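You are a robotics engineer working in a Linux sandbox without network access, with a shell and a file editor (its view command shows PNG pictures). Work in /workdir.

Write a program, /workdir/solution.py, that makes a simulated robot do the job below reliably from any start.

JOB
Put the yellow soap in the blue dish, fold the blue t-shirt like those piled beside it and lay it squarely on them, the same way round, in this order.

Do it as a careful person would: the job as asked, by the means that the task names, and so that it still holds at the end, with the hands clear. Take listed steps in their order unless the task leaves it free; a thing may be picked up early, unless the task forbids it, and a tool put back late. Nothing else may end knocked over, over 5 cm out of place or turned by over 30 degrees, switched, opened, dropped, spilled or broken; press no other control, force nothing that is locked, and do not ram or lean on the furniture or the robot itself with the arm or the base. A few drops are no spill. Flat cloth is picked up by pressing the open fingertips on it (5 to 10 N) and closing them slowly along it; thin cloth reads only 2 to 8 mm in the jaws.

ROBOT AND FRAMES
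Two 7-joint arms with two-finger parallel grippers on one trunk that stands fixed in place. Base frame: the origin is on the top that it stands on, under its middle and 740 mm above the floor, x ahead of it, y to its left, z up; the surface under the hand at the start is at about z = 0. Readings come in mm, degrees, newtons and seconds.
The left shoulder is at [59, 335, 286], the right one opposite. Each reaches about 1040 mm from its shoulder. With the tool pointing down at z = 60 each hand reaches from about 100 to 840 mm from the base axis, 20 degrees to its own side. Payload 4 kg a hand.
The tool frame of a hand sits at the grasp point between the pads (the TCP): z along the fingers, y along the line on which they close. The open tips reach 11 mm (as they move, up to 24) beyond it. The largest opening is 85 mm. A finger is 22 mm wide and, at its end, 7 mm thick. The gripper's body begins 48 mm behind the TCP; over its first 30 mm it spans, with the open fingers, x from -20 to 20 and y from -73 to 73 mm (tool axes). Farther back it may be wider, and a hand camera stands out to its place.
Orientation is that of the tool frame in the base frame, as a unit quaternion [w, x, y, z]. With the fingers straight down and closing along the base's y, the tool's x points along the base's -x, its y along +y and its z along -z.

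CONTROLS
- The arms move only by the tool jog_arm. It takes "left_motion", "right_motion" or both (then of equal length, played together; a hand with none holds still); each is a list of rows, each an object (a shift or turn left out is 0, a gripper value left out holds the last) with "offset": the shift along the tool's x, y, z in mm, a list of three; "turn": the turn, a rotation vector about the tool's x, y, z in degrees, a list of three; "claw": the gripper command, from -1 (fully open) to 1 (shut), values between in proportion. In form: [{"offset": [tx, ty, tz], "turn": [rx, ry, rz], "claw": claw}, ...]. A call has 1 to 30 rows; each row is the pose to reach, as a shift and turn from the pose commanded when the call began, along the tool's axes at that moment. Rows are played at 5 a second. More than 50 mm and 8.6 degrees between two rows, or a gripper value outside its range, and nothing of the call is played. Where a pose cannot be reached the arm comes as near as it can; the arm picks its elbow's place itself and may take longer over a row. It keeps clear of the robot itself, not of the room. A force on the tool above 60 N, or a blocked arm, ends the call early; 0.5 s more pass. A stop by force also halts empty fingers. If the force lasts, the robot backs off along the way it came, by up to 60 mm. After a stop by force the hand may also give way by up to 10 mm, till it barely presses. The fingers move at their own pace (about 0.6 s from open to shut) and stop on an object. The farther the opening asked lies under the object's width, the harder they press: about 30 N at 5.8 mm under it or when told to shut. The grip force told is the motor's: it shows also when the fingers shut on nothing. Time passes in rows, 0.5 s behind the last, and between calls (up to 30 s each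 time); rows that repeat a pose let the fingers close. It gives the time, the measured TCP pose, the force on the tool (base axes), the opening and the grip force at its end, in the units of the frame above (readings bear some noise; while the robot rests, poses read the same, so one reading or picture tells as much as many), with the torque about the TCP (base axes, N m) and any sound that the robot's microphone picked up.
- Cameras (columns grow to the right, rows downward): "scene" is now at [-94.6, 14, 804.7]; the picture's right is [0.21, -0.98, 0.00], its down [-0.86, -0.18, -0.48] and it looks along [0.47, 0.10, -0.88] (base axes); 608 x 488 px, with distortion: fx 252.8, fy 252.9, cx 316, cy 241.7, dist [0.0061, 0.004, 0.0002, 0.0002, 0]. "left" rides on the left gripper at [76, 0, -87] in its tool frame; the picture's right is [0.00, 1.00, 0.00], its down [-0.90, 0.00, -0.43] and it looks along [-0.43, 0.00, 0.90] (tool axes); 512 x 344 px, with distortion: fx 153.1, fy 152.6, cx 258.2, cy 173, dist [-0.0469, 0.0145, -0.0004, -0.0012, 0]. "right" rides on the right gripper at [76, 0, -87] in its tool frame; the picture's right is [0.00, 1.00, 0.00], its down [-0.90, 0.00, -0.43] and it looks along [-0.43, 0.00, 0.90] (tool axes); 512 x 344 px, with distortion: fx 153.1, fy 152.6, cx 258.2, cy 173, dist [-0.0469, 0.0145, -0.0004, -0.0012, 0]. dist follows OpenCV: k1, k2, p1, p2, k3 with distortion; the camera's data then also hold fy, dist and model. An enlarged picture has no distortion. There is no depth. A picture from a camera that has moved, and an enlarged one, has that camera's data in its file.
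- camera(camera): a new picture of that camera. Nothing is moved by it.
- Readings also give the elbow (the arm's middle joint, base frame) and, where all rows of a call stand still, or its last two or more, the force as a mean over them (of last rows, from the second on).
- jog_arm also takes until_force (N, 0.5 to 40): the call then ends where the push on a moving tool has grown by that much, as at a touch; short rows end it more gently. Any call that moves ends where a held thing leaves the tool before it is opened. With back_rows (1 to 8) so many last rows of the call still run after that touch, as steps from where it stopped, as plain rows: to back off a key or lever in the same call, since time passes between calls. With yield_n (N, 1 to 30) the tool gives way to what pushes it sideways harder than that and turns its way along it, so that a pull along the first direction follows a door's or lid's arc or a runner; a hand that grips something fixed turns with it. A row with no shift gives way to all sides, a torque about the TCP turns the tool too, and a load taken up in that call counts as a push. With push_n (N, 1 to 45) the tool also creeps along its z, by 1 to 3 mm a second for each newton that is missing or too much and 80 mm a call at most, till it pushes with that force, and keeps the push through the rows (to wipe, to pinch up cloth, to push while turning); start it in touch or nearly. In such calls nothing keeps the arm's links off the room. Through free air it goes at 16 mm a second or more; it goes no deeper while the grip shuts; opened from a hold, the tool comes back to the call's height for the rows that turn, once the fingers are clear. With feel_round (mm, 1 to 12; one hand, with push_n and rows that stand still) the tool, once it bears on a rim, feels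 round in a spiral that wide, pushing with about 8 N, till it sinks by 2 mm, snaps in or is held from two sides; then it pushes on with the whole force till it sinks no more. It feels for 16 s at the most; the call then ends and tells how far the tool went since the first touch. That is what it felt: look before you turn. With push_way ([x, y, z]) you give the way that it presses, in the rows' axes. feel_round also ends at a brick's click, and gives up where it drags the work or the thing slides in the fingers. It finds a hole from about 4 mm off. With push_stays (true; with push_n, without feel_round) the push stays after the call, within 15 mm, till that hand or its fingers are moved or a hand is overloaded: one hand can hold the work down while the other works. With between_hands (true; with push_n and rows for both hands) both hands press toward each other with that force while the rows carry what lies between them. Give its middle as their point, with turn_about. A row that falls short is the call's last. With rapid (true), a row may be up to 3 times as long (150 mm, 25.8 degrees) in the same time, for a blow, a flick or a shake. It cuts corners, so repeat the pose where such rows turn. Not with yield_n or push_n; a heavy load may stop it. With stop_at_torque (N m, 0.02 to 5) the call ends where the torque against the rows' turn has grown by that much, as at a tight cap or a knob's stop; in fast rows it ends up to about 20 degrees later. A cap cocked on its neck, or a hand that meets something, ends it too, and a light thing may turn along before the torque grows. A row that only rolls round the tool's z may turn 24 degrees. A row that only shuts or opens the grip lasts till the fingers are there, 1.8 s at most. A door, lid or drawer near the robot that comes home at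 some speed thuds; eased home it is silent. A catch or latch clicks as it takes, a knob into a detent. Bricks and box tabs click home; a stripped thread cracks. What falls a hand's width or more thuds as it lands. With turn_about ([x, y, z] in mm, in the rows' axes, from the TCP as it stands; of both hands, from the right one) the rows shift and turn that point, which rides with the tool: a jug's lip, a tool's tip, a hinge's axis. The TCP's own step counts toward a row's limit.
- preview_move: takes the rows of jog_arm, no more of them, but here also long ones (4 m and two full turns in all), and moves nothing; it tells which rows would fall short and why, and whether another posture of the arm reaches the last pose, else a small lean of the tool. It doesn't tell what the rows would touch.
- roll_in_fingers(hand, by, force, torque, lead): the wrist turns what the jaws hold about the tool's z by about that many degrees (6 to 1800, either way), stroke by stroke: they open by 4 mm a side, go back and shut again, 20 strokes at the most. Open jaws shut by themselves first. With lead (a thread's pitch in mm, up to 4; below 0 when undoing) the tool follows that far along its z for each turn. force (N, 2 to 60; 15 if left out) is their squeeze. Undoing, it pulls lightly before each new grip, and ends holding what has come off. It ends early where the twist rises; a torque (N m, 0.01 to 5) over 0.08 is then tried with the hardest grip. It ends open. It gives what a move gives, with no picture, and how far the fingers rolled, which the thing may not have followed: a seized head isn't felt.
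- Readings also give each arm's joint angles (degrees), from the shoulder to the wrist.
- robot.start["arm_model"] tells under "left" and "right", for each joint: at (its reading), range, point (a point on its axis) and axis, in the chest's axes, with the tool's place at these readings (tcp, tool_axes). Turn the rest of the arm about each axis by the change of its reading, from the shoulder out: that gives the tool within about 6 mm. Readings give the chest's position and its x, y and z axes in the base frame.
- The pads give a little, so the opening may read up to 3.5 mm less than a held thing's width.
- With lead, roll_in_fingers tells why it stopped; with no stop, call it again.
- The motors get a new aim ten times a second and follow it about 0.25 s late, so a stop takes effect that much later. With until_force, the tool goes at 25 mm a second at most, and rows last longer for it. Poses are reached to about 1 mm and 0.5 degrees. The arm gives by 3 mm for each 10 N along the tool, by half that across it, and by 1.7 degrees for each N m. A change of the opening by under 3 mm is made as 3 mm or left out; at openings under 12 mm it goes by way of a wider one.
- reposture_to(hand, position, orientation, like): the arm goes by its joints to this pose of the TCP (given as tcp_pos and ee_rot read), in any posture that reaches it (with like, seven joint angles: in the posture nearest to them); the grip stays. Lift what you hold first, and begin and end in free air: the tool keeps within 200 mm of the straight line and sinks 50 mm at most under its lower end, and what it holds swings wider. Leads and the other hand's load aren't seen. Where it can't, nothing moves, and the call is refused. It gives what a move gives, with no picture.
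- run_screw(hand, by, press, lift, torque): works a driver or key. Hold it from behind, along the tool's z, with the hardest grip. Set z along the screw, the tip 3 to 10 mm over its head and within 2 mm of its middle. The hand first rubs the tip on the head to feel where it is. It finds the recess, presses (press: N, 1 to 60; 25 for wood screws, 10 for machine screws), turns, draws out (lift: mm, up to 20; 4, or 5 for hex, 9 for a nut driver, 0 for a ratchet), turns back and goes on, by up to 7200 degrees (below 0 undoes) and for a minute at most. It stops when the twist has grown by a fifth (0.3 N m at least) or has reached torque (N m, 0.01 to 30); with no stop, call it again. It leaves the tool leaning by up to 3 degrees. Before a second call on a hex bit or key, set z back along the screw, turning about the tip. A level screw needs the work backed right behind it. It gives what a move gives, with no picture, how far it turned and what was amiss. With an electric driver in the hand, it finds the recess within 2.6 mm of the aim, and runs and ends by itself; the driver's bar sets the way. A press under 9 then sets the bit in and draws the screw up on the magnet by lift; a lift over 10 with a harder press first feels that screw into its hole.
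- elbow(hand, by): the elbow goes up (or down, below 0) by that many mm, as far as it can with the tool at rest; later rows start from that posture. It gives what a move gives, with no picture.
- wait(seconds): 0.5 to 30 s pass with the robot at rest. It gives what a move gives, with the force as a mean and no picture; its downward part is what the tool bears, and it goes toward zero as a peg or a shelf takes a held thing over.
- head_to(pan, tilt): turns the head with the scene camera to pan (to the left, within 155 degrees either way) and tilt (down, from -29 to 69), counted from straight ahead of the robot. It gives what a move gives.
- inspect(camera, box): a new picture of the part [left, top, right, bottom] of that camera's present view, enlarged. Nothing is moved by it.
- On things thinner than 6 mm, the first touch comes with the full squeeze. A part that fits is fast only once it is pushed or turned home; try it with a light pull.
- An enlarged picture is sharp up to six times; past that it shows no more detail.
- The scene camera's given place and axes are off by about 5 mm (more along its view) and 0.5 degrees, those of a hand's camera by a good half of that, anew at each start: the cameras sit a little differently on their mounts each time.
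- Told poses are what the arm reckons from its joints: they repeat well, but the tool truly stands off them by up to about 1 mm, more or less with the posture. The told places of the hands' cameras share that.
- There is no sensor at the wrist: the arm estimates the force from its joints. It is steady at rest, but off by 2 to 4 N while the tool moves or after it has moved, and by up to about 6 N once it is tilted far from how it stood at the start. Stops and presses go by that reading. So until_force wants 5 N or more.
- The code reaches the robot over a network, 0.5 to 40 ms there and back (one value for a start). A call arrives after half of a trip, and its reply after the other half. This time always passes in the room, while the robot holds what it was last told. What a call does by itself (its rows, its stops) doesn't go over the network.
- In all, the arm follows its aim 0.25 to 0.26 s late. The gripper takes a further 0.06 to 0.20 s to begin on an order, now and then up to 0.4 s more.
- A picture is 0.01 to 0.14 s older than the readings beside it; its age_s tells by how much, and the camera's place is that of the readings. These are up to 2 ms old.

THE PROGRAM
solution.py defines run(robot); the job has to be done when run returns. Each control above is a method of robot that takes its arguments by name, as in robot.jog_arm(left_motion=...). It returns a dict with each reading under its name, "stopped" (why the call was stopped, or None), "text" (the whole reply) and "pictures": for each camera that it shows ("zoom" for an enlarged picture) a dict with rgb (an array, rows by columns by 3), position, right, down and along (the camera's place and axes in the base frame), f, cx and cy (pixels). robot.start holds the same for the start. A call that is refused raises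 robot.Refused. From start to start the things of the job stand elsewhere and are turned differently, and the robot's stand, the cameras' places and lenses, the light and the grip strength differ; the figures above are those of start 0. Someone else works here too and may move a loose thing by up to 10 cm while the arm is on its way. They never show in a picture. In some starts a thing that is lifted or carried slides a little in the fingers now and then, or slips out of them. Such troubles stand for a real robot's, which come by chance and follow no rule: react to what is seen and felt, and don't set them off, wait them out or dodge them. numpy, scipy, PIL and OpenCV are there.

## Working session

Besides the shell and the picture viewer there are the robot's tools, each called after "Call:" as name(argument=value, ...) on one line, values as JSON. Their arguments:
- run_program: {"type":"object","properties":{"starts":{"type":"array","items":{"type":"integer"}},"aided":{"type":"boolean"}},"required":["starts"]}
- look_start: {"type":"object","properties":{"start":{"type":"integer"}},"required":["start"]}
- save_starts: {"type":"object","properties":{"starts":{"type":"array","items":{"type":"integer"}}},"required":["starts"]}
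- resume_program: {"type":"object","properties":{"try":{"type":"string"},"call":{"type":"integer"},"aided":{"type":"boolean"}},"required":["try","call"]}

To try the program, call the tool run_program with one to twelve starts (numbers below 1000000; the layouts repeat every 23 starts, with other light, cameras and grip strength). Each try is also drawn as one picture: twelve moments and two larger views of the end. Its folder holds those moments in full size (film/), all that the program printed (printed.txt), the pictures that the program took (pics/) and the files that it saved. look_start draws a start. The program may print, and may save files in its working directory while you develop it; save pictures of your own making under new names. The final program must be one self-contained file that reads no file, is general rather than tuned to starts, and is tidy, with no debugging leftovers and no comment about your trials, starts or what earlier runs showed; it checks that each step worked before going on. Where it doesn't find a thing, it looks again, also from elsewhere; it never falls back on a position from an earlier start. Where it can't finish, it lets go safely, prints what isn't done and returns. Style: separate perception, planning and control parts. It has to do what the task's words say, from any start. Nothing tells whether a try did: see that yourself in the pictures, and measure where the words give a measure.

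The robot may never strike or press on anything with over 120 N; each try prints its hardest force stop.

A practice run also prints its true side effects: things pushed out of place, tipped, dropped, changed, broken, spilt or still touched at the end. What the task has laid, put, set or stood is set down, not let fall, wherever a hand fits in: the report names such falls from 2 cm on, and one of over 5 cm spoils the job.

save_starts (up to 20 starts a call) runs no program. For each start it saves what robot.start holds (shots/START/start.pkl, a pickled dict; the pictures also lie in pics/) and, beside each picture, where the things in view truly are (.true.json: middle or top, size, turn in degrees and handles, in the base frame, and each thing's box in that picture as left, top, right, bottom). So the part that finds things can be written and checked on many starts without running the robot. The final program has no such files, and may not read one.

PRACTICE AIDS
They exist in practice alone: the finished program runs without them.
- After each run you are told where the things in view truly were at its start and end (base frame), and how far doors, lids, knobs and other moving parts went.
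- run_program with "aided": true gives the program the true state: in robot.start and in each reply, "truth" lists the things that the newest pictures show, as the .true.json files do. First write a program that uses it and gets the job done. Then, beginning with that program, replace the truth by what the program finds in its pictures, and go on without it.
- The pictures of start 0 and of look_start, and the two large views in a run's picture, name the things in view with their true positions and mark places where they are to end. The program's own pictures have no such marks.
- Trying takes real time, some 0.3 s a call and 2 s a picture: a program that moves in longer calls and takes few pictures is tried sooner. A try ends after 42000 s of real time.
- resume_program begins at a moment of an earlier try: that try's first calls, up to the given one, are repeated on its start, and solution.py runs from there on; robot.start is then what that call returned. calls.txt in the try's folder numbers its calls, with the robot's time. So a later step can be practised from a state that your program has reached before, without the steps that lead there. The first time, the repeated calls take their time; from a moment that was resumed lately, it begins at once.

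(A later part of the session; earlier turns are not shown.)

View /workdir/dev/scenes0.png

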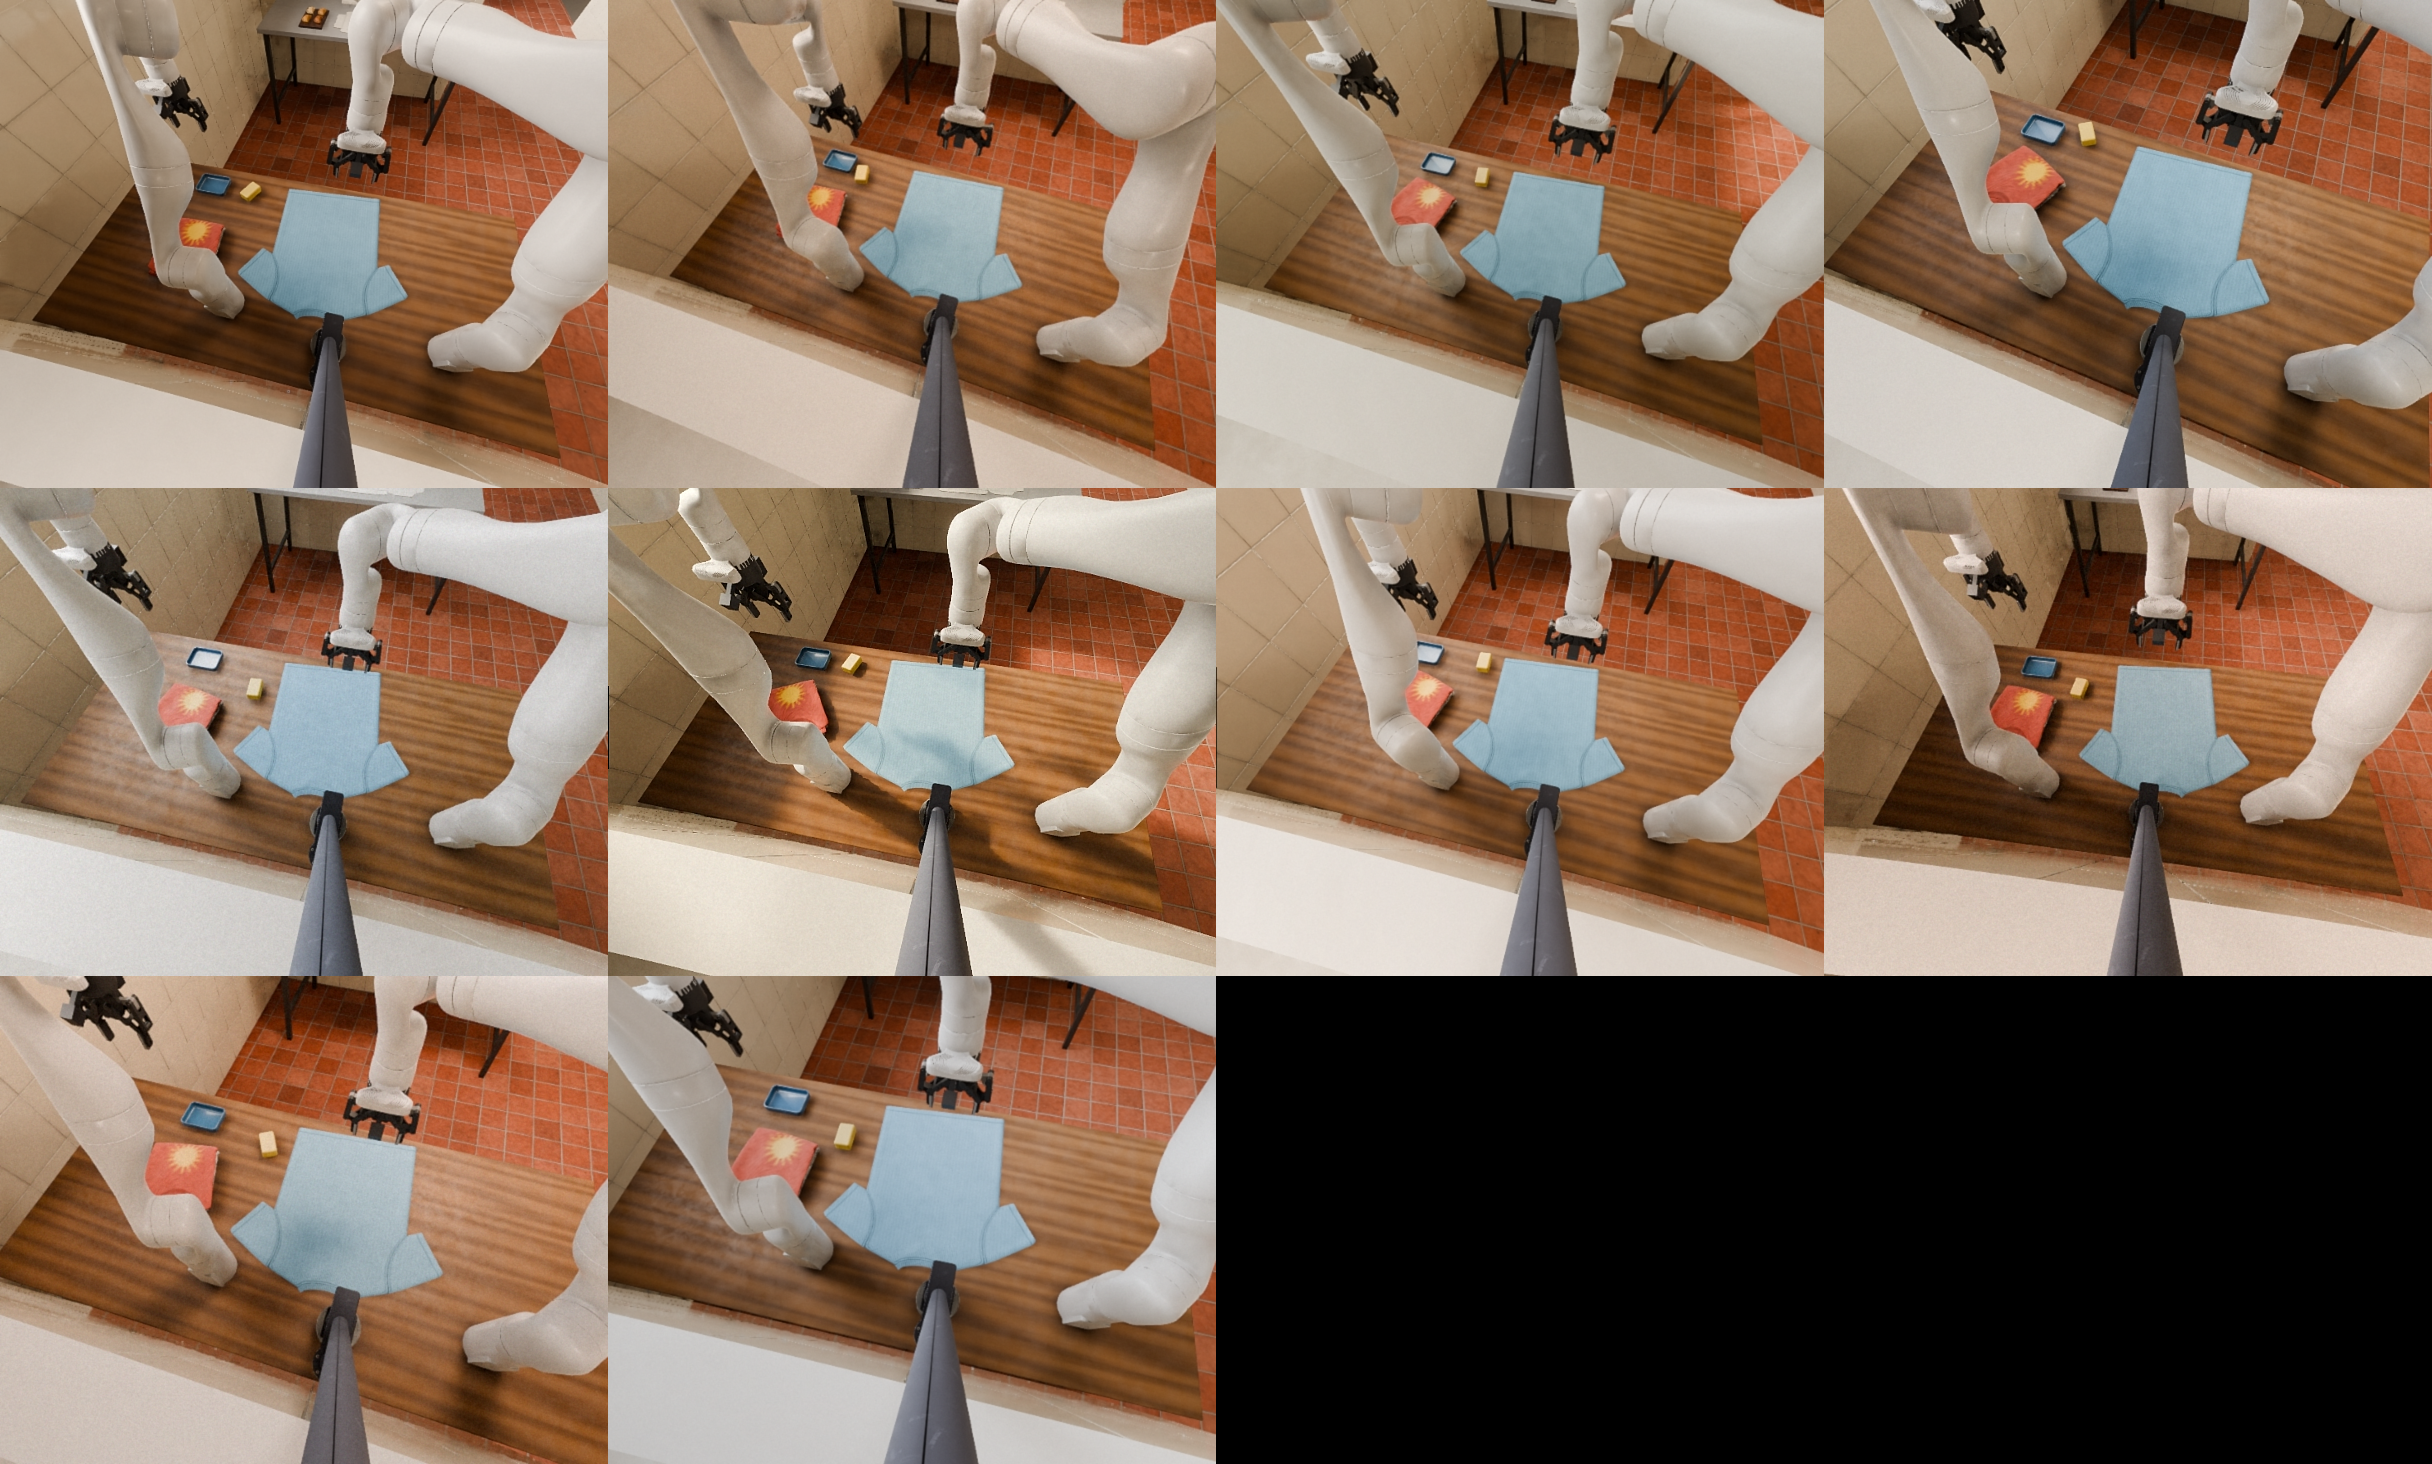

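View /workdir/dev/scenes1.png

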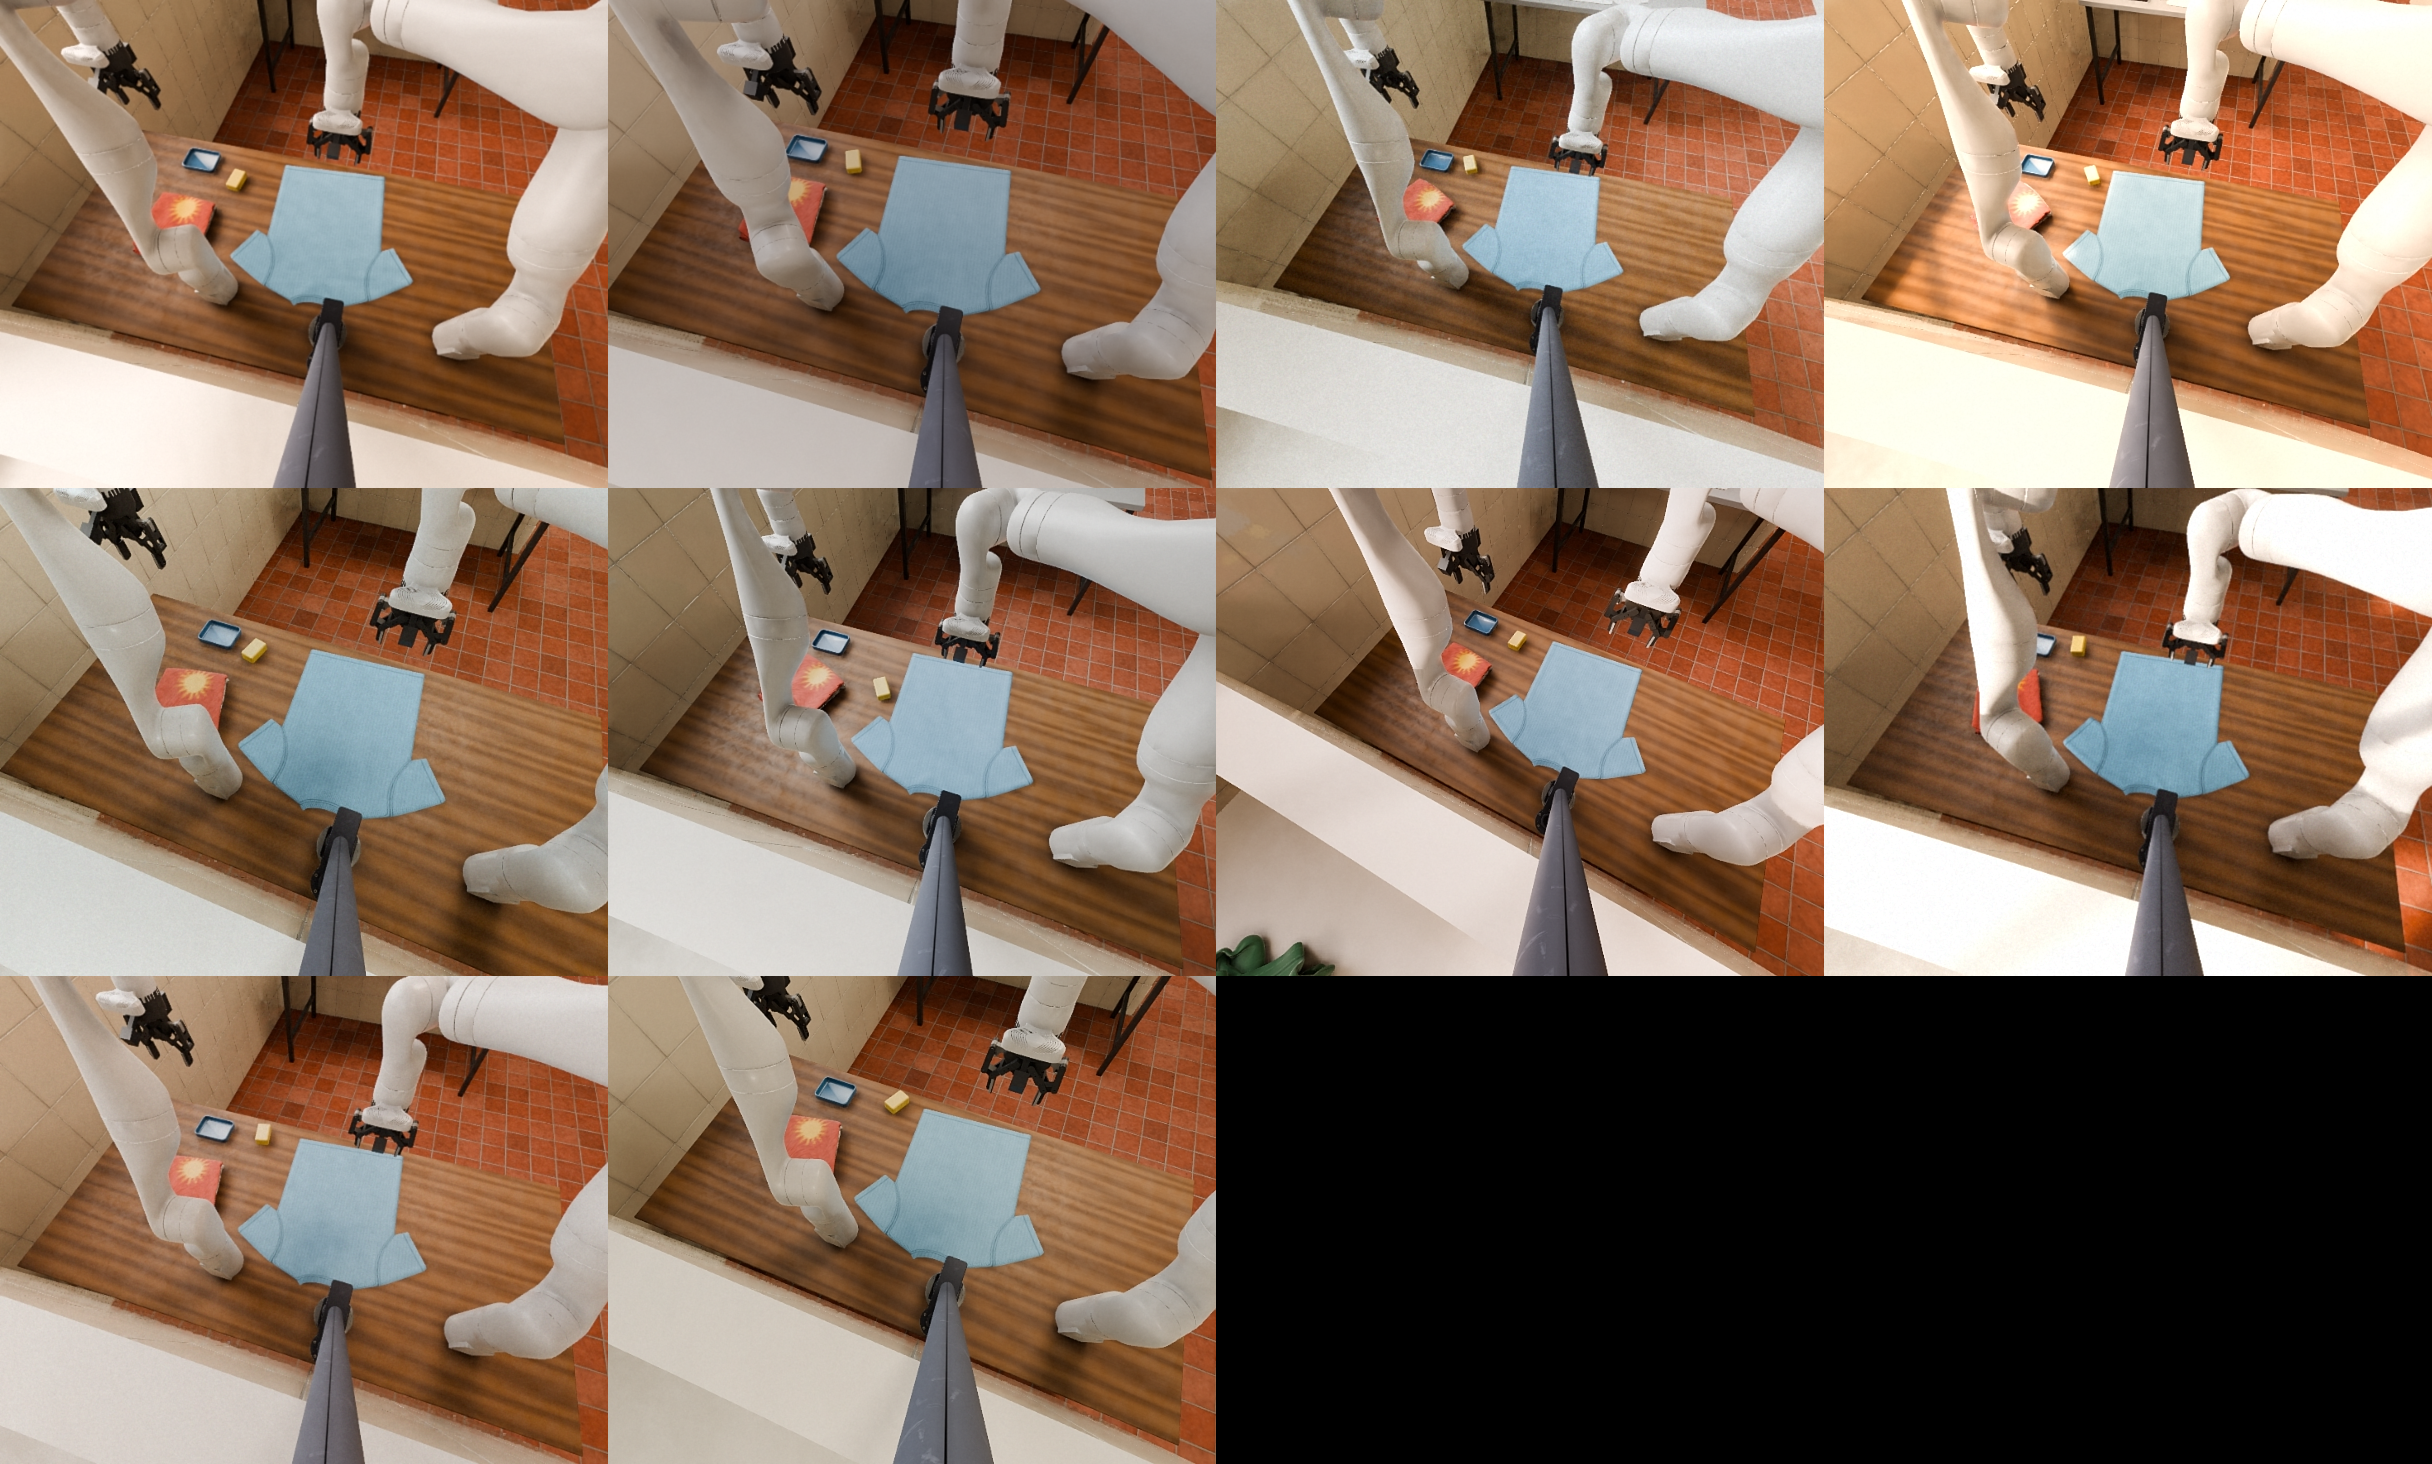

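```bash
cd /workdir; python3 -c "
import pickle,json
for s in range(20):
    d=pickle.load(open(f'shots/{s}/start.pkl','rb'))
    T={}
    for c in ['scene','left','right']:
        for t in json.load(open(f'shots/{s}/pics/000_{c}.true.json'))['things']: T[t['name']]=t
    print('---',s,'L',d['left_tcp_pos'],'R',d['right_tcp_pos'],d['head pan, tilt'],d['chest position'], d['pictures']['scene']['position'])
    for n,t in T.items():
        if 'corners' in t: print('  ',n,t['centre'],t['own_corners'],t['neck'])
        elif 'centre' in t: print('  ',n,t['centre'],t['size'],t['yaw'],t['foot_top_z'])
"
```

```text
--- 0 L [516.1, 562.7, 268.8] R [376.0, 17.8, 316.7] [12.1, 61.3] [-0.0, 0.0, 285.8] [-94.6  14.  804.7]
   yellow soap [492.0, 411.0, 15.0] [45.0, 75.0, 30.0] 65.0 [0.0, 30.0]
   blue t-shirt [301.0, 69.0, 2.0] [[547.0, 269.0, 2.0], [573.0, -94.0, 3.0], [193.0, -213.0, 3.0], [155.0, 334.0, 3.0]] [78.0, 54.0, 2.0]
   blue dish [495.0, 570.0, 11.0] [120.0, 90.0, 22.0] 90.0 [0.0, 22.0]
   folded red t-shirt [199.0, 526.0, 31.0] [215.0, 244.0, 21.0] 95.0 [21.0, 41.0]
   folded white t-shirt [197.0, 531.0, 10.0] [215.0, 244.0, 21.0] 92.0 [-2.0, 22.0]
--- 1 L [428.9, 457.4, 244.5] R [452.2, 83.3, 265.8] [18.3, 64.9] [-0.1, 0.1, 285.7] [-100.9   19.5  800.7]
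   yellow soap [456.0, 457.0, 15.0] [45.0, 75.0, 30.0] 105.0 [0.0, 30.0]
   blue t-shirt [301.0, 69.0, 2.0] [[547.0, 269.0, 2.0], [573.0, -94.0, 3.0], [193.0, -213.0, 3.0], [155.0, 334.0, 3.0]] [78.0, 54.0, 2.0]
   blue dish [495.0, 570.0, 11.0] [120.0, 90.0, 22.0] 90.0 [0.0, 22.0]
   folded red t-shirt [231.0, 545.0, 31.0] [215.0, 244.0, 21.0] 98.0 [21.0, 41.0]
   folded white t-shirt [228.0, 548.0, 10.0] [215.0, 244.0, 21.0] 96.0 [-2.0, 22.0]
--- 2 L [410.6, 604.7, 312.8] R [375.0, 29.8, 331.2] [15.2, 64.7] [0.1, 0.0, 285.7] [-99.6  16.4 801. ]
   yellow soap [479.0, 376.0, 15.0] [45.0, 75.0, 30.0] 100.0 [0.0, 30.0]
   blue t-shirt [301.0, 69.0, 2.0] [[547.0, 269.0, 2.0], [573.0, -94.0, 3.0], [193.0, -213.0, 3.0], [155.0, 334.0, 3.0]] [78.0, 54.0, 2.0]
   blue dish [495.0, 570.0, 11.0] [120.0, 90.0, 22.0] 90.0 [0.0, 22.0]
   folded red t-shirt [266.0, 541.0, 31.0] [215.0, 244.0, 21.0] 76.0 [21.0, 41.0]
   folded white t-shirt [270.0, 552.0, 10.0] [215.0, 244.0, 21.0] 73.0 [-2.0, 22.0]
--- 3 L [428.8, 618.1, 279.0] R [376.3, 6.6, 307.5] [20.9, 65.2] [0.1, -0.1, 286.0] [-101.6   22.2  799.1]
   yellow soap [528.0, 432.0, 15.0] [45.0, 75.0, 30.0] 123.0 [0.0, 30.0]
   blue t-shirt [301.0, 69.0, 2.0] [[547.0, 269.0, 2.0], [573.0, -94.0, 3.0], [193.0, -213.0, 3.0], [155.0, 334.0, 3.0]] [78.0, 54.0, 2.0]
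   blue dish [495.0, 570.0, 11.0] [120.0, 90.0, 22.0] 90.0 [0.0, 22.0]
   folded red t-shirt [265.0, 534.0, 31.0] [215.0, 244.0, 21.0] 68.0 [21.0, 41.0]
   folded white t-shirt [269.0, 538.0, 10.0] [215.0, 244.0, 21.0] 66.0 [-2.0, 22.0]
--- 4 L [412.9, 629.1, 309.6] R [376.2, 23.1, 251.0] [11.6, 64.1] [-0.2, -0.1, 285.9] [-98.   12.7 801.5]
   yellow soap [401.0, 341.0, 15.0] [45.0, 75.0, 30.0] 95.0 [0.0, 30.0]
   blue t-shirt [301.0, 69.0, 2.0] [[547.0, 270.0, 2.0], [573.0, -94.0, 3.0], [194.0, -213.0, 3.0], [155.0, 334.0, 3.0]] [78.0, 54.0, 2.0]
   blue dish [495.0, 570.0, 11.0] [120.0, 90.0, 22.0] 90.0 [0.0, 22.0]
   folded red t-shirt [231.0, 537.0, 31.0] [215.0, 244.0, 21.0] 82.0 [21.0, 41.0]
   folded white t-shirt [234.0, 552.0, 10.0] [215.0, 244.0, 21.0] 79.0 [-2.0, 22.0]
--- 5 L [391.7, 524.3, 310.3] R [375.9, 11.6, 244.5] [10.8, 64.7] [0.1, 0.0, 285.9] [-98.5  11.8 801. ]
   yellow soap [496.0, 413.0, 15.0] [45.0, 75.0, 30.0] 75.0 [0.0, 30.0]
   blue t-shirt [301.0, 69.0, 2.0] [[547.0, 270.0, 2.0], [573.0, -94.0, 3.0], [194.0, -213.0, 3.0], [155.0, 334.0, 3.0]] [78.0, 54.0, 2.0]
   folded red t-shirt [248.0, 542.0, 31.0] [215.0, 244.0, 21.0] 122.0 [21.0, 41.0]
   blue dish [495.0, 570.0, 11.0] [120.0, 90.0, 22.0] 90.0 [0.0, 22.0]
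   folded white t-shirt [246.0, 550.0, 10.0] [215.0, 244.0, 21.0] 119.0 [-2.0, 22.0]
--- 6 L [429.0, 469.2, 274.2] R [375.8, 13.9, 271.6] [12.9, 64.9] [-0.0, -0.1, 285.7] [-99.2  13.9 800.7]
   yellow soap [500.0, 337.0, 15.0] [45.0, 75.0, 30.0] 95.0 [0.0, 30.0]
   blue t-shirt [301.0, 69.0, 2.0] [[547.0, 270.0, 2.0], [573.0, -94.0, 3.0], [194.0, -213.0, 3.0], [155.0, 334.0, 3.0]] [78.0, 54.0, 2.0]
   blue dish [495.0, 570.0, 11.0] [120.0, 90.0, 22.0] 90.0 [0.0, 22.0]
   folded red t-shirt [268.0, 514.0, 31.0] [215.0, 244.0, 21.0] 75.0 [21.0, 41.0]
   folded white t-shirt [272.0, 524.0, 10.0] [215.0, 244.0, 21.0] 72.0 [-2.0, 22.0]
--- 7 L [493.8, 465.3, 289.8] R [376.0, 15.9, 319.4] [6.5, 64.3] [-0.0, -0.0, 286.1] [-97.3   7.2 801.4]
   yellow soap [417.0, 294.0, 15.0] [45.0, 75.0, 30.0] 83.0 [0.0, 30.0]
   blue t-shirt [301.0, -31.0, 2.0] [[547.0, 169.0, 2.0], [573.0, -194.0, 3.0], [193.0, -313.0, 3.0], [155.0, 234.0, 3.0]] [78.0, -46.0, 2.0]
   blue dish [495.0, 470.0, 11.0] [120.0, 90.0, 22.0] 90.0 [0.0, 22.0]
   folded red t-shirt [263.0, 469.0, 31.0] [215.0, 244.0, 21.0] 83.0 [21.0, 41.0]
   folded white t-shirt [266.0, 483.0, 10.0] [215.0, 244.0, 21.0] 81.0 [-2.0, 22.0]
--- 8 L [402.8, 590.5, 341.0] R [375.2, 28.4, 256.0] [16.7, 64.8] [-0.1, -0.0, 285.9] [-100.3   17.9  800.8]
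   yellow soap [451.0, 337.0, 15.0] [45.0, 75.0, 30.0] 118.0 [0.0, 30.0]
   blue t-shirt [301.0, 69.0, 2.0] [[547.0, 269.0, 2.0], [573.0, -94.0, 3.0], [193.0, -213.0, 3.0], [155.0, 334.0, 3.0]] [78.0, 54.0, 2.0]
   folded red t-shirt [261.0, 531.0, 31.0] [215.0, 244.0, 21.0] 104.0 [21.0, 41.0]
   blue dish [495.0, 570.0, 11.0] [120.0, 90.0, 22.0] 90.0 [0.0, 22.0]
   folded white t-shirt [259.0, 533.0, 10.0] [215.0, 244.0, 21.0] 101.0 [-2.0, 22.0]
--- 9 L [430.1, 617.4, 242.9] R [372.2, 50.5, 254.7] [11.8, 68.0] [-0.1, 0.0, 285.8] [-103.    11.9  797.5]
   yellow soap [403.0, 355.0, 15.0] [45.0, 75.0, 30.0] 93.0 [0.0, 30.0]
   blue t-shirt [301.0, 69.0, 2.0] [[547.0, 270.0, 2.0], [573.0, -94.0, 3.0], [194.0, -213.0, 3.0], [155.0, 334.0, 3.0]] [78.0, 54.0, 2.0]
   blue dish [495.0, 570.0, 11.0] [120.0, 90.0, 22.0] 90.0 [0.0, 22.0]
   folded red t-shirt [249.0, 512.0, 31.0] [215.0, 244.0, 21.0] 86.0 [21.0, 41.0]
   folded white t-shirt [251.0, 524.0, 10.0] [215.0, 244.0, 21.0] 84.0 [-2.0, 22.0]
--- 10 L [436.1, 612.6, 290.0] R [371.4, 61.4, 286.7] [12.9, 64.4] [-0.1, -0.1, 285.9] [-98.7  14.  801.2]
   yellow soap [436.0, 415.0, 15.0] [45.0, 75.0, 30.0] 83.0 [0.0, 30.0]
   blue t-shirt [301.0, 69.0, 2.0] [[547.0, 270.0, 2.0], [573.0, -94.0, 3.0], [194.0, -213.0, 3.0], [155.0, 334.0, 3.0]] [78.0, 54.0, 2.0]
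   blue dish [495.0, 570.0, 11.0] [120.0, 90.0, 22.0] 90.0 [0.0, 22.0]
   folded red t-shirt [210.0, 531.0, 31.0] [215.0, 244.0, 21.0] 91.0 [21.0, 41.0]
   folded white t-shirt [212.0, 539.0, 10.0] [215.0, 244.0, 21.0] 88.0 [-2.0, 22.0]
--- 11 L [381.2, 440.0, 309.4] R [372.5, 54.0, 336.1] [14.2, 64.9] [0.1, -0.2, 285.9] [-99.6  15.3 800.6]
   yellow soap [480.0, 402.0, 15.0] [45.0, 75.0, 30.0] 113.0 [0.0, 30.0]
   blue t-shirt [301.0, 69.0, 2.0] [[547.0, 269.0, 2.0], [573.0, -94.0, 3.0], [193.0, -213.0, 3.0], [155.0, 334.0, 3.0]] [78.0, 54.0, 2.0]
   folded red t-shirt [252.0, 528.0, 31.0] [215.0, 244.0, 21.0] 95.0 [21.0, 41.0]
   folded white t-shirt [250.0, 533.0, 10.0] [215.0, 244.0, 21.0] 92.0 [-2.0, 22.0]
   blue dish [495.0, 570.0, 11.0] [120.0, 90.0, 22.0] 90.0 [0.0, 22.0]
--- 12 L [489.4, 585.3, 276.8] R [376.0, 16.5, 254.6] [14.1, 66.8] [-0.0, 0.1, 285.9] [-101.9   14.5  798.8]
   yellow soap [507.0, 430.0, 15.0] [45.0, 75.0, 30.0] 118.0 [0.0, 30.0]
   blue t-shirt [301.0, 69.0, 2.0] [[547.0, 269.0, 2.0], [573.0, -94.0, 3.0], [193.0, -213.0, 3.0], [155.0, 334.0, 3.0]] [78.0, 54.0, 2.0]
   blue dish [495.0, 570.0, 11.0] [120.0, 90.0, 22.0] 90.0 [0.0, 22.0]
   folded red t-shirt [243.0, 542.0, 31.0] [215.0, 244.0, 21.0] 67.0 [21.0, 41.0]
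   folded white t-shirt [248.0, 545.0, 10.0] [215.0, 244.0, 21.0] 65.0 [-2.0, 22.0]
--- 13 L [477.5, 499.1, 268.4] R [376.4, 0.4, 296.6] [12.8, 64.5] [0.1, -0.1, 285.8] [-98.6  13.9 801.2]
   yellow soap [497.0, 340.0, 15.0] [45.0, 75.0, 30.0] 123.0 [0.0, 30.0]
   blue t-shirt [301.0, 69.0, 2.0] [[547.0, 270.0, 2.0], [573.0, -94.0, 3.0], [194.0, -213.0, 3.0], [155.0, 334.0, 3.0]] [78.0, 54.0, 2.0]
   blue dish [495.0, 570.0, 11.0] [120.0, 90.0, 22.0] 90.0 [0.0, 22.0]
   folded red t-shirt [252.0, 561.0, 31.0] [215.0, 244.0, 21.0] 60.0 [21.0, 41.0]
   folded white t-shirt [258.0, 563.0, 10.0] [215.0, 244.0, 21.0] 57.0 [-2.0, 22.0]
--- 14 L [396.2, 616.3, 330.9] R [375.8, 5.4, 308.8] [20.1, 63.7] [-0.3, 0.3, 285.7] [-100.    21.9  802.1]
   yellow soap [470.0, 434.0, 15.0] [45.0, 75.0, 30.0] 75.0 [0.0, 30.0]
   blue t-shirt [301.0, 69.0, 2.0] [[547.0, 269.0, 2.0], [573.0, -94.0, 3.0], [193.0, -213.0, 3.0], [155.0, 334.0, 3.0]] [78.0, 54.0, 2.0]
   blue dish [495.0, 570.0, 11.0] [120.0, 90.0, 22.0] 90.0 [0.0, 22.0]
   folded red t-shirt [220.0, 522.0, 31.0] [215.0, 244.0, 21.0] 105.0 [21.0, 41.0]
   folded white t-shirt [217.0, 524.0, 10.0] [215.0, 244.0, 21.0] 102.0 [-2.0, 22.0]
--- 15 L [503.5, 559.0, 239.2] R [370.5, 65.4, 252.7] [18.0, 64.6] [0.2, -0.0, 285.9] [-100.4   19.3  801. ]
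   yellow soap [362.0, 315.0, 15.0] [45.0, 75.0, 30.0] 124.0 [0.0, 30.0]
   blue t-shirt [301.0, 69.0, 2.0] [[547.0, 269.0, 2.0], [573.0, -94.0, 3.0], [193.0, -213.0, 3.0], [155.0, 334.0, 3.0]] [78.0, 54.0, 2.0]
   blue dish [495.0, 570.0, 11.0] [120.0, 90.0, 22.0] 90.0 [0.0, 22.0]
   folded red t-shirt [268.0, 560.0, 31.0] [215.0, 244.0, 21.0] 70.0 [21.0, 41.0]
   folded white t-shirt [272.0, 565.0, 10.0] [215.0, 244.0, 21.0] 67.0 [-2.0, 22.0]
--- 16 L [401.5, 481.2, 284.2] R [375.8, 11.8, 329.8] [27.0, 68.8] [0.1, -0.1, 285.8] [-109.    26.   796.6]
   yellow soap [478.0, 393.0, 15.0] [45.0, 75.0, 30.0] 86.0 [0.0, 30.0]
   blue t-shirt [301.0, 69.0, 2.0] [[547.0, 269.0, 2.0], [573.0, -94.0, 3.0], [193.0, -213.0, 3.0], [155.0, 334.0, 3.0]] [78.0, 54.0, 2.0]
   blue dish [495.0, 570.0, 11.0] [120.0, 90.0, 22.0] 90.0 [0.0, 22.0]
   folded red t-shirt [227.0, 518.0, 31.0] [215.0, 244.0, 21.0] 84.0 [21.0, 41.0]
   folded white t-shirt [230.0, 531.0, 10.0] [215.0, 244.0, 21.0] 81.0 [-2.0, 22.0]
--- 17 L [458.4, 476.4, 293.1] R [376.0, 21.1, 242.5] [15.2, 64.1] [-0.0, 0.1, 285.9] [-95.1  17.7 793.2]
   yellow soap [522.0, 422.0, 15.0] [45.0, 75.0, 30.0] 103.0 [0.0, 30.0]
   blue t-shirt [301.0, 69.0, 2.0] [[547.0, 269.0, 2.0], [573.0, -94.0, 3.0], [193.0, -213.0, 3.0], [155.0, 334.0, 3.0]] [78.0, 54.0, 2.0]
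   blue dish [495.0, 570.0, 11.0] [120.0, 90.0, 22.0] 90.0 [0.0, 22.0]
   folded red t-shirt [247.0, 552.0, 31.0] [215.0, 244.0, 21.0] 113.0 [21.0, 41.0]
   folded white t-shirt [244.0, 558.0, 10.0] [215.0, 244.0, 21.0] 111.0 [-2.0, 22.0]
--- 18 L [445.5, 558.2, 321.1] R [376.2, 4.2, 251.2] [16.5, 64.9] [0.1, 0.1, 285.8] [-100.3   17.7  800.6]
   yellow soap [520.0, 395.0, 15.0] [45.0, 75.0, 30.0] 102.0 [0.0, 30.0]
   blue t-shirt [301.0, 69.0, 2.0] [[547.0, 270.0, 2.0], [573.0, -94.0, 3.0], [194.0, -213.0, 3.0], [155.0, 334.0, 3.0]] [78.0, 54.0, 2.0]
   blue dish [495.0, 570.0, 11.0] [120.0, 90.0, 22.0] 90.0 [0.0, 22.0]
   folded red t-shirt [238.0, 541.0, 31.0] [215.0, 244.0, 21.0] 101.0 [21.0, 41.0]
   folded white t-shirt [235.0, 543.0, 10.0] [215.0, 244.0, 21.0] 99.0 [-2.0, 22.0]
--- 19 L [430.5, 595.4, 270.7] R [376.4, 12.3, 337.6] [21.5, 68.4] [-0.1, -0.0, 285.9] [-106.4   21.1  797. ]
   yellow soap [530.0, 360.0, 15.0] [45.0, 75.0, 30.0] 65.0 [0.0, 30.0]
   blue t-shirt [301.0, 69.0, 2.0] [[547.0, 270.0, 2.0], [573.0, -94.0, 3.0], [194.0, -213.0, 3.0], [155.0, 334.0, 3.0]] [78.0, 54.0, 2.0]
   blue dish [495.0, 570.0, 11.0] [120.0, 90.0, 22.0] 90.0 [0.0, 22.0]
   folded red t-shirt [248.0, 544.0, 31.0] [215.0, 244.0, 21.0] 105.0 [21.0, 41.0]
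   folded white t-shirt [246.0, 546.0, 10.0] [215.0, 244.0, 21.0] 103.0 [-2.0, 22.0]
```

```bash
cd /workdir; cat > dev/lib0.py <<'EOF'
import math, time, pickle
import numpy as np, cv2
from scipy.spatial.transform import Rotation as Rot, Slerp

def down(yaw=0.0, tilt=0.0, toward=0.0):
    """fingers down, turned by yaw about z, then tips leaned by tilt toward the azimuth `toward`"""
    R = Rot.from_euler('z', yaw, degrees=True) * Rot.from_quat([0, 1, 0, 0])
    a = math.radians(toward)
    ax = np.array([math.sin(a), -math.cos(a), 0.0])
    return Rot.from_rotvec(ax * math.radians(tilt)) * R

def claw(w):
    return float(np.clip(1 - 2 * w / 85.0, -1, 1))

class Bot:
    def __init__(s, robot):
        s.r = robot; s.last = robot.start; s.n = 0
    def pos(s, h): return np.array(s.last[h + '_tcp_pos'], float)
    def rot(s, h):
        w, x, y, z = s.last[h + '_ee_rot']; return Rot.from_quat([x, y, z, w])
    def width(s, h): return s.last[h + '_grip_width']
    def force(s, h): return np.array(s.last[h + '_wrist_force'], float)
    def keep(s, rep):
        if 'left_tcp_pos' in rep: s.last = rep
        return rep
    def rows(s, h, poses):
        p0, R0 = s.pos(h), s.rot(h); out = []
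        for p, R, c in poses:
            row = {'offset': [float(v) for v in R0.inv().apply(np.array(p, float) - p0)],
                   'turn': [float(v) for v in (R0.inv() * R).as_rotvec(degrees=True)]}
            if c is not None: row['claw'] = float(c)
            out.append(row)
        return out
    def play(s, paths, **kw):
        n = len(next(iter(paths.values())))
        k = math.ceil(n / 30); per = math.ceil(n / k)
        for i in range(0, n, per):
            rep = s.keep(s.r.jog_arm(**{h + '_motion': s.rows(h, P[i:i + per]) for h, P in paths.items()}, **kw))
            if rep['stopped']:
                print('STOPPED', rep['stopped']); break
        return rep
    def go(s, step=40.0, turn=7.5, hold=0, kw={}, **targets):
        """targets: hand -> list of (pos, rot or None, claw or None) waypoints (same number for both)"""
        targets = {h: (t if isinstance(t, list) else [t]) for h, t in targets.items()}
        cur = {h: (s.pos(h), s.rot(h)) for h in targets}
        paths = {h: [] for h in targets}
        for i in range(len(next(iter(targets.values())))):
            n = 1; seg = {}
            for h, T in targets.items():
                p, R, c = (list(T[i]) + [None, None])[:3]
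                p = cur[h][0] if p is None else np.array(p, float); R = cur[h][1] if R is None else R
                seg[h] = (p, R, c)
                n = max(n, math.ceil(np.linalg.norm(p - cur[h][0]) / step), math.ceil(math.degrees((cur[h][1].inv() * R).magnitude()) / turn))
            for h, (p, R, c) in seg.items():
                p0, R0 = cur[h]; rv = (R0.inv() * R).as_rotvec()
                for k in range(1, n + 1):
                    paths[h].append((p0 + (p - p0) * k / n, R0 * Rot.from_rotvec(rv * k / n), c))
                cur[h] = (p, R)
        for h in paths: paths[h] += [paths[h][-1]] * hold
        return s.play(paths, **kw)
    def show(s, tag=''):
        L = s.last
        print(f"[{tag}] t={L['clock']}", *[f"{h[0].upper()} p={L[h+'_tcp_pos']} F={L[h+'_wrist_force']} w={L[h+'_grip_width']} g={L[h+'_finger_force']}" for h in ('left', 'right')])
    def joints(s):
        print('   J', s.last['left_joint angles'], s.last['right_joint angles'])
    def pic(s, cam, name=None):
        rep = s.r.camera(camera=cam); p = rep['pictures'][cam]
        if name: pickle.dump({'pic': p, 'truth': rep.get('truth')}, open(name + '.pkl', 'wb'))
        return p
    def zoom(s, cam, box, name=None):
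        rep = s.r.inspect(camera=cam, box=box); p = rep['pictures']['zoom']
        if name: pickle.dump({'pic': p, 'truth': rep.get('truth')}, open(name + '.pkl', 'wb'))
        return p
EOF
cat > dev/e1.py <<'EOF'
def run(robot):
    import os
    print(os.getcwd(), os.path.exists('/workdir/dev'))
    b = Bot(robot)
    print(robot.start.get('truth'))
    t=time.time()
    rep = b.go(left=([380, 530, 230], down(0)), right=([260, 54, 200], down(0)))
    print(rep['text']); print(rep.keys()); print(rep['pictures'].keys(), time.time()-t)
    b.pic('left'); b.pic('right')
    b.zoom('right', [176, 0, 336, 110])
    b.zoom('left', [156, 0, 356, 150])
    rep = b.go(left=([450, 530, 80], down(0, 50, 180)), right=([450, -200, 250], down(0)))
    b.show(); b.joints()
    b.pic('left')
    rep = b.go(left=([400, 530, 200], down(0, 0, 180)))
    rep = b.go(left=([250, 530, 200], down(0, -25, 180)))
    b.show(); b.joints()
    b.pic('left')
    b.pic('scene')
    b.zoom('scene', [220, 170, 420, 330])
    print(robot.camera(camera='scene'). keys())
EOF
cat dev/lib0.py dev/e1.py > solution.py
```

```text
(no output)
```

Call:
run_program(starts=[0], aided=true)

```text
start 0: the program ran to its end; ended at 9 s after 13 calls; force stops 0; side effects: none; picture: runs/003_start0/film.png
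truly, at the start (base frame, mm): yellow soap middle [492.0, 411.0, 15.0], turned 65.0 degrees; stain soap dish top [495.0, 570.0, 4.0], turned 90.0 degrees; blue t-shirt middle [301.0, 69.0, 2.0], its own corners (two of the hem, then the upper outer ends) [[547.0, 269.0, 2.0], [573.0, -94.0, 3.0], [193.0, -213.0, 3.0], [155.0, 334.0, 3.0]], the middle of its top edge [78.0, 54.0, 2.0], 100% lying open; blue dish middle [495.0, 570.0, 11.0], turned 90.0 degrees; folded red t-shirt middle [199.0, 526.0, 31.0], turned 95.0 degrees; folded white t-shirt middle [197.0, 531.0, 10.0], turned 92.0 degrees
truly, at the end (base frame, mm): yellow soap middle [492.0, 411.0, 15.0], turned 65.0 degrees; stain soap dish top [495.0, 570.0, 4.0], turned 90.0 degrees; blue t-shirt middle [301.0, 69.0, 2.0], its own corners (two of the hem, then the upper outer ends) [[547.0, 269.0, 2.0], [573.0, -94.0, 3.0], [193.0, -213.0, 3.0], [155.0, 334.0, 3.0]], the middle of its top edge [78.0, 54.0, 2.0], 100% lying open; folded red t-shirt middle [199.0, 526.0, 31.0], turned 95.0 degrees; folded white t-shirt middle [197.0, 531.0, 10.0], turned 92.0 degrees; blue dish middle [495.0, 570.0, 11.0], turned 90.0 degrees
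], 'top_z': 7.0, 'own_corners': [[547.0, 269.0, 2.0], [573.0, -94.0, 3.0], [193.0, -213.0, 3.0], [155.0, 334.0, 3.0]], 'lies_open': 1.0, 'neck': [78.0, 54.0, 2.0]}, {'name': 'blue dish', 'centre': [495.0, 570.0, 11.0], 'size': [120.0, 90.0, 22.0], 'yaw': 90.0, 'tilt': 0, 'foot_top_z': [0.0, 22.0]}, {'name': 'folded red t-shirt', 'centre': [199.0, 526.0, 31.0], 'size': [215.0, 244.0, 21.0], 'yaw': 95.0, 'tilt': 0, 'foot_top_z': [21.0, 41.0]}, {'name': 'folded white t-shirt', 'centre': [197.0, 531.0, 10.0], 'size': [215.0, 244.0, 21.0], 'yaw': 92.0, 'tilt': 0, 'foot_top_z': [-2.0, 22.0]}]
clock: 1.7
left_tcp_pos: [380.0, 529.3, 229.4]
left_ee_rot: [0.0, 0.0, 1.0, 0.0]
left_wrist_force: [0.3, 0.0, -1.0]
left_wrist_torque: [0.08, 0.08, -0.04]
left_grip_width: 85.3
left_finger_force: 0.1
left_joint angles: [-0.1, 16.1, 40.7, 106.4, -11.9, 61.8, -134.6]
left_elbow: [181.0, 337.0, 689.0]
right_tcp_pos: [259.5, 53.6, 199.2]
right_ee_rot: [0.001, 0.0, 1.0, 0.0]
right_wrist_force: [0.8, 0.5, 1.3]
right_wrist_torque: [-0.1, 0.12, -0.02]
right_grip_width: 85.3
right_finger_force: 0.1
right_joint angles: [59.8, 23.1, -3.5, 98.4, 1.7, 58.5, 116.1]
right_elbow: [147.0, -190.1, 672.9]
left joints allow a turn about the tool's z of: [330.0, -100.0]
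right joints allow a turn about the tool's z of: [330.0, -120.0]
chest position: [-0.0, 0.0, 285.8]
chest axes: [[1.0, 0.0001, 0.0], [-0.0001, 1.0, 0.0], [0.0, 0.0, 1.0]]
head pan, tilt: [12.1, 61.3]
dict_keys(['stopped', 'text', 'clock', 'left_tcp_pos', 'left_ee_rot', 'left_wrist_force', 'left_wrist_torque', 'left_grip_width', 'left_finger_force', 'left_joint angles', 'left_elbow', 'right_tcp_pos', 'right_ee_rot', 'right_wrist_force', 'right_wrist_torque', 'right_grip_width', 'right_finger_force', 'right_joint angles', 'right_elbow', "left joints allow a turn about the tool's z of", "right joints allow a turn about the tool's z of", 'chest position', 'chest axes', 'head pan, tilt', 'truth', 'pictures'])
dict_keys([]) 4.242972373962402
[] t=4.8 L p=[450.3, 531.2, 80.6] F=[-1.8, -0.4, 1.2] w=85.3 g=0.0 R p=[450.1, -198.5, 250.8] F=[-1.4, 1.0, 1.8] w=85.3 g=0.1
   J [-4.7, 71.0, 35.7, 54.2, -9.6, 106.2, -146.2] [24.5, 17.0, 8.0, 97.1, -2.6, 66.0, 164.2]
[] t=8.6 L p=[250.2, 529.3, 201.0] F=[2.1, 1.9, -0.4] w=85.3 g=0.0 R p=[450.0, -198.6, 250.7] F=[-1.4, 1.1, 1.4] w=85.3 g=0.0
   J [-16.7, -4.9, 54.8, 138.7, -31.4, 40.4, -84.8] [24.5, 17.0, 8.0, 97.1, -2.6, 66.0, 164.2]
dict_keys(['stopped', 'text', 'taken', 'truth', 'pictures'])
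```

```bash
cd /workdir; ls -R runs/003_start0; head -c 300 runs/003_start0/printed.txt; echo; cat runs/003_start0/calls.txt | cut -c1-150; cat > dev/mont.py <<'EOF'
import sys
from PIL import Image, ImageDraw
def mont(files, out, cols=3, w=None):
    ims=[Image.open(f).convert('RGB') for f in files]
    if w: ims=[i.resize((w,int(i.height*w/i.width)),Image.LANCZOS) for i in ims]
    W=max(i.width for i in ims); H=max(i.height for i in ims)
    rows=(len(ims)+cols-1)//cols
    M=Image.new('RGB',(W*min(cols,len(ims)),H*rows))
    for k,(i,f) in enumerate(zip(ims,files)):
        ImageDraw.Draw(i).text((3,3),f.split('/')[-1],fill=(0,255,0))
        M.paste(i,(W*(k%cols),H*(k//cols)))
    M.save(out)
if __name__=='__main__':
    mont(sys.argv[3:],'/workdir/dev/m.png',int(sys.argv[1]),int(sys.argv[2]))
EOF
python3 dev/mont.py 3 600 $(ls runs/003_start0/pics/*.png | grep -v /000_)
```

```text
runs/003_start0:
calls.txt
film
film.png
pics
printed.txt
solution.py

runs/003_start0/film:
00_0s.png
01_0s.png
02_7s.png
03_7s.png
04_7s.png
05_9s.png
06_9s.png
07_9s.png
08_9s.png
09_9s.png
10_9s.png
11_9s.png

runs/003_start0/pics:
000_left.json
000_left.png
000_right.json
000_right.png
000_scene.json
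000_scene.png
002_left.json
002_left.png
003_right.json
003_right.png
004_zoom.json
004_zoom.png
005_zoom.json
005_zoom.png
007_left.json
007_left.png
011_left.json
011_left.png
012_scene.json
012_scene.png
013_zoom.json
013_zoom.png
014_scene.json
014_scene.png
/workdir/runs/003_start0 True
[{'name': 'yellow soap', 'centre': [492.0, 411.0, 15.0], 'size': [45.0, 75.0, 30.0], 'yaw': 65.0, 'tilt': 0, 'foot_top_z': [0.0, 30.0]}, {'name': 'stain soap dish', 'top': [495.0, 570.0, 4.0], 'size': [112.0, 82.0], 'yaw': 90.0}, {'name': 'blue t-shirt', 'centre': [301.
1 1.7 s jog_arm
2 1.7 s camera
3 1.7 s camera
4 1.7 s inspect
5 1.8 s inspect
6 4.8 s jog_arm
7 4.9 s camera
8 6.9 s jog_arm
9 8.6 s jog_arm
10 8.6 s camera
11 8.6 s camera
12 8.6 s inspect
13 8.6 s camera
```

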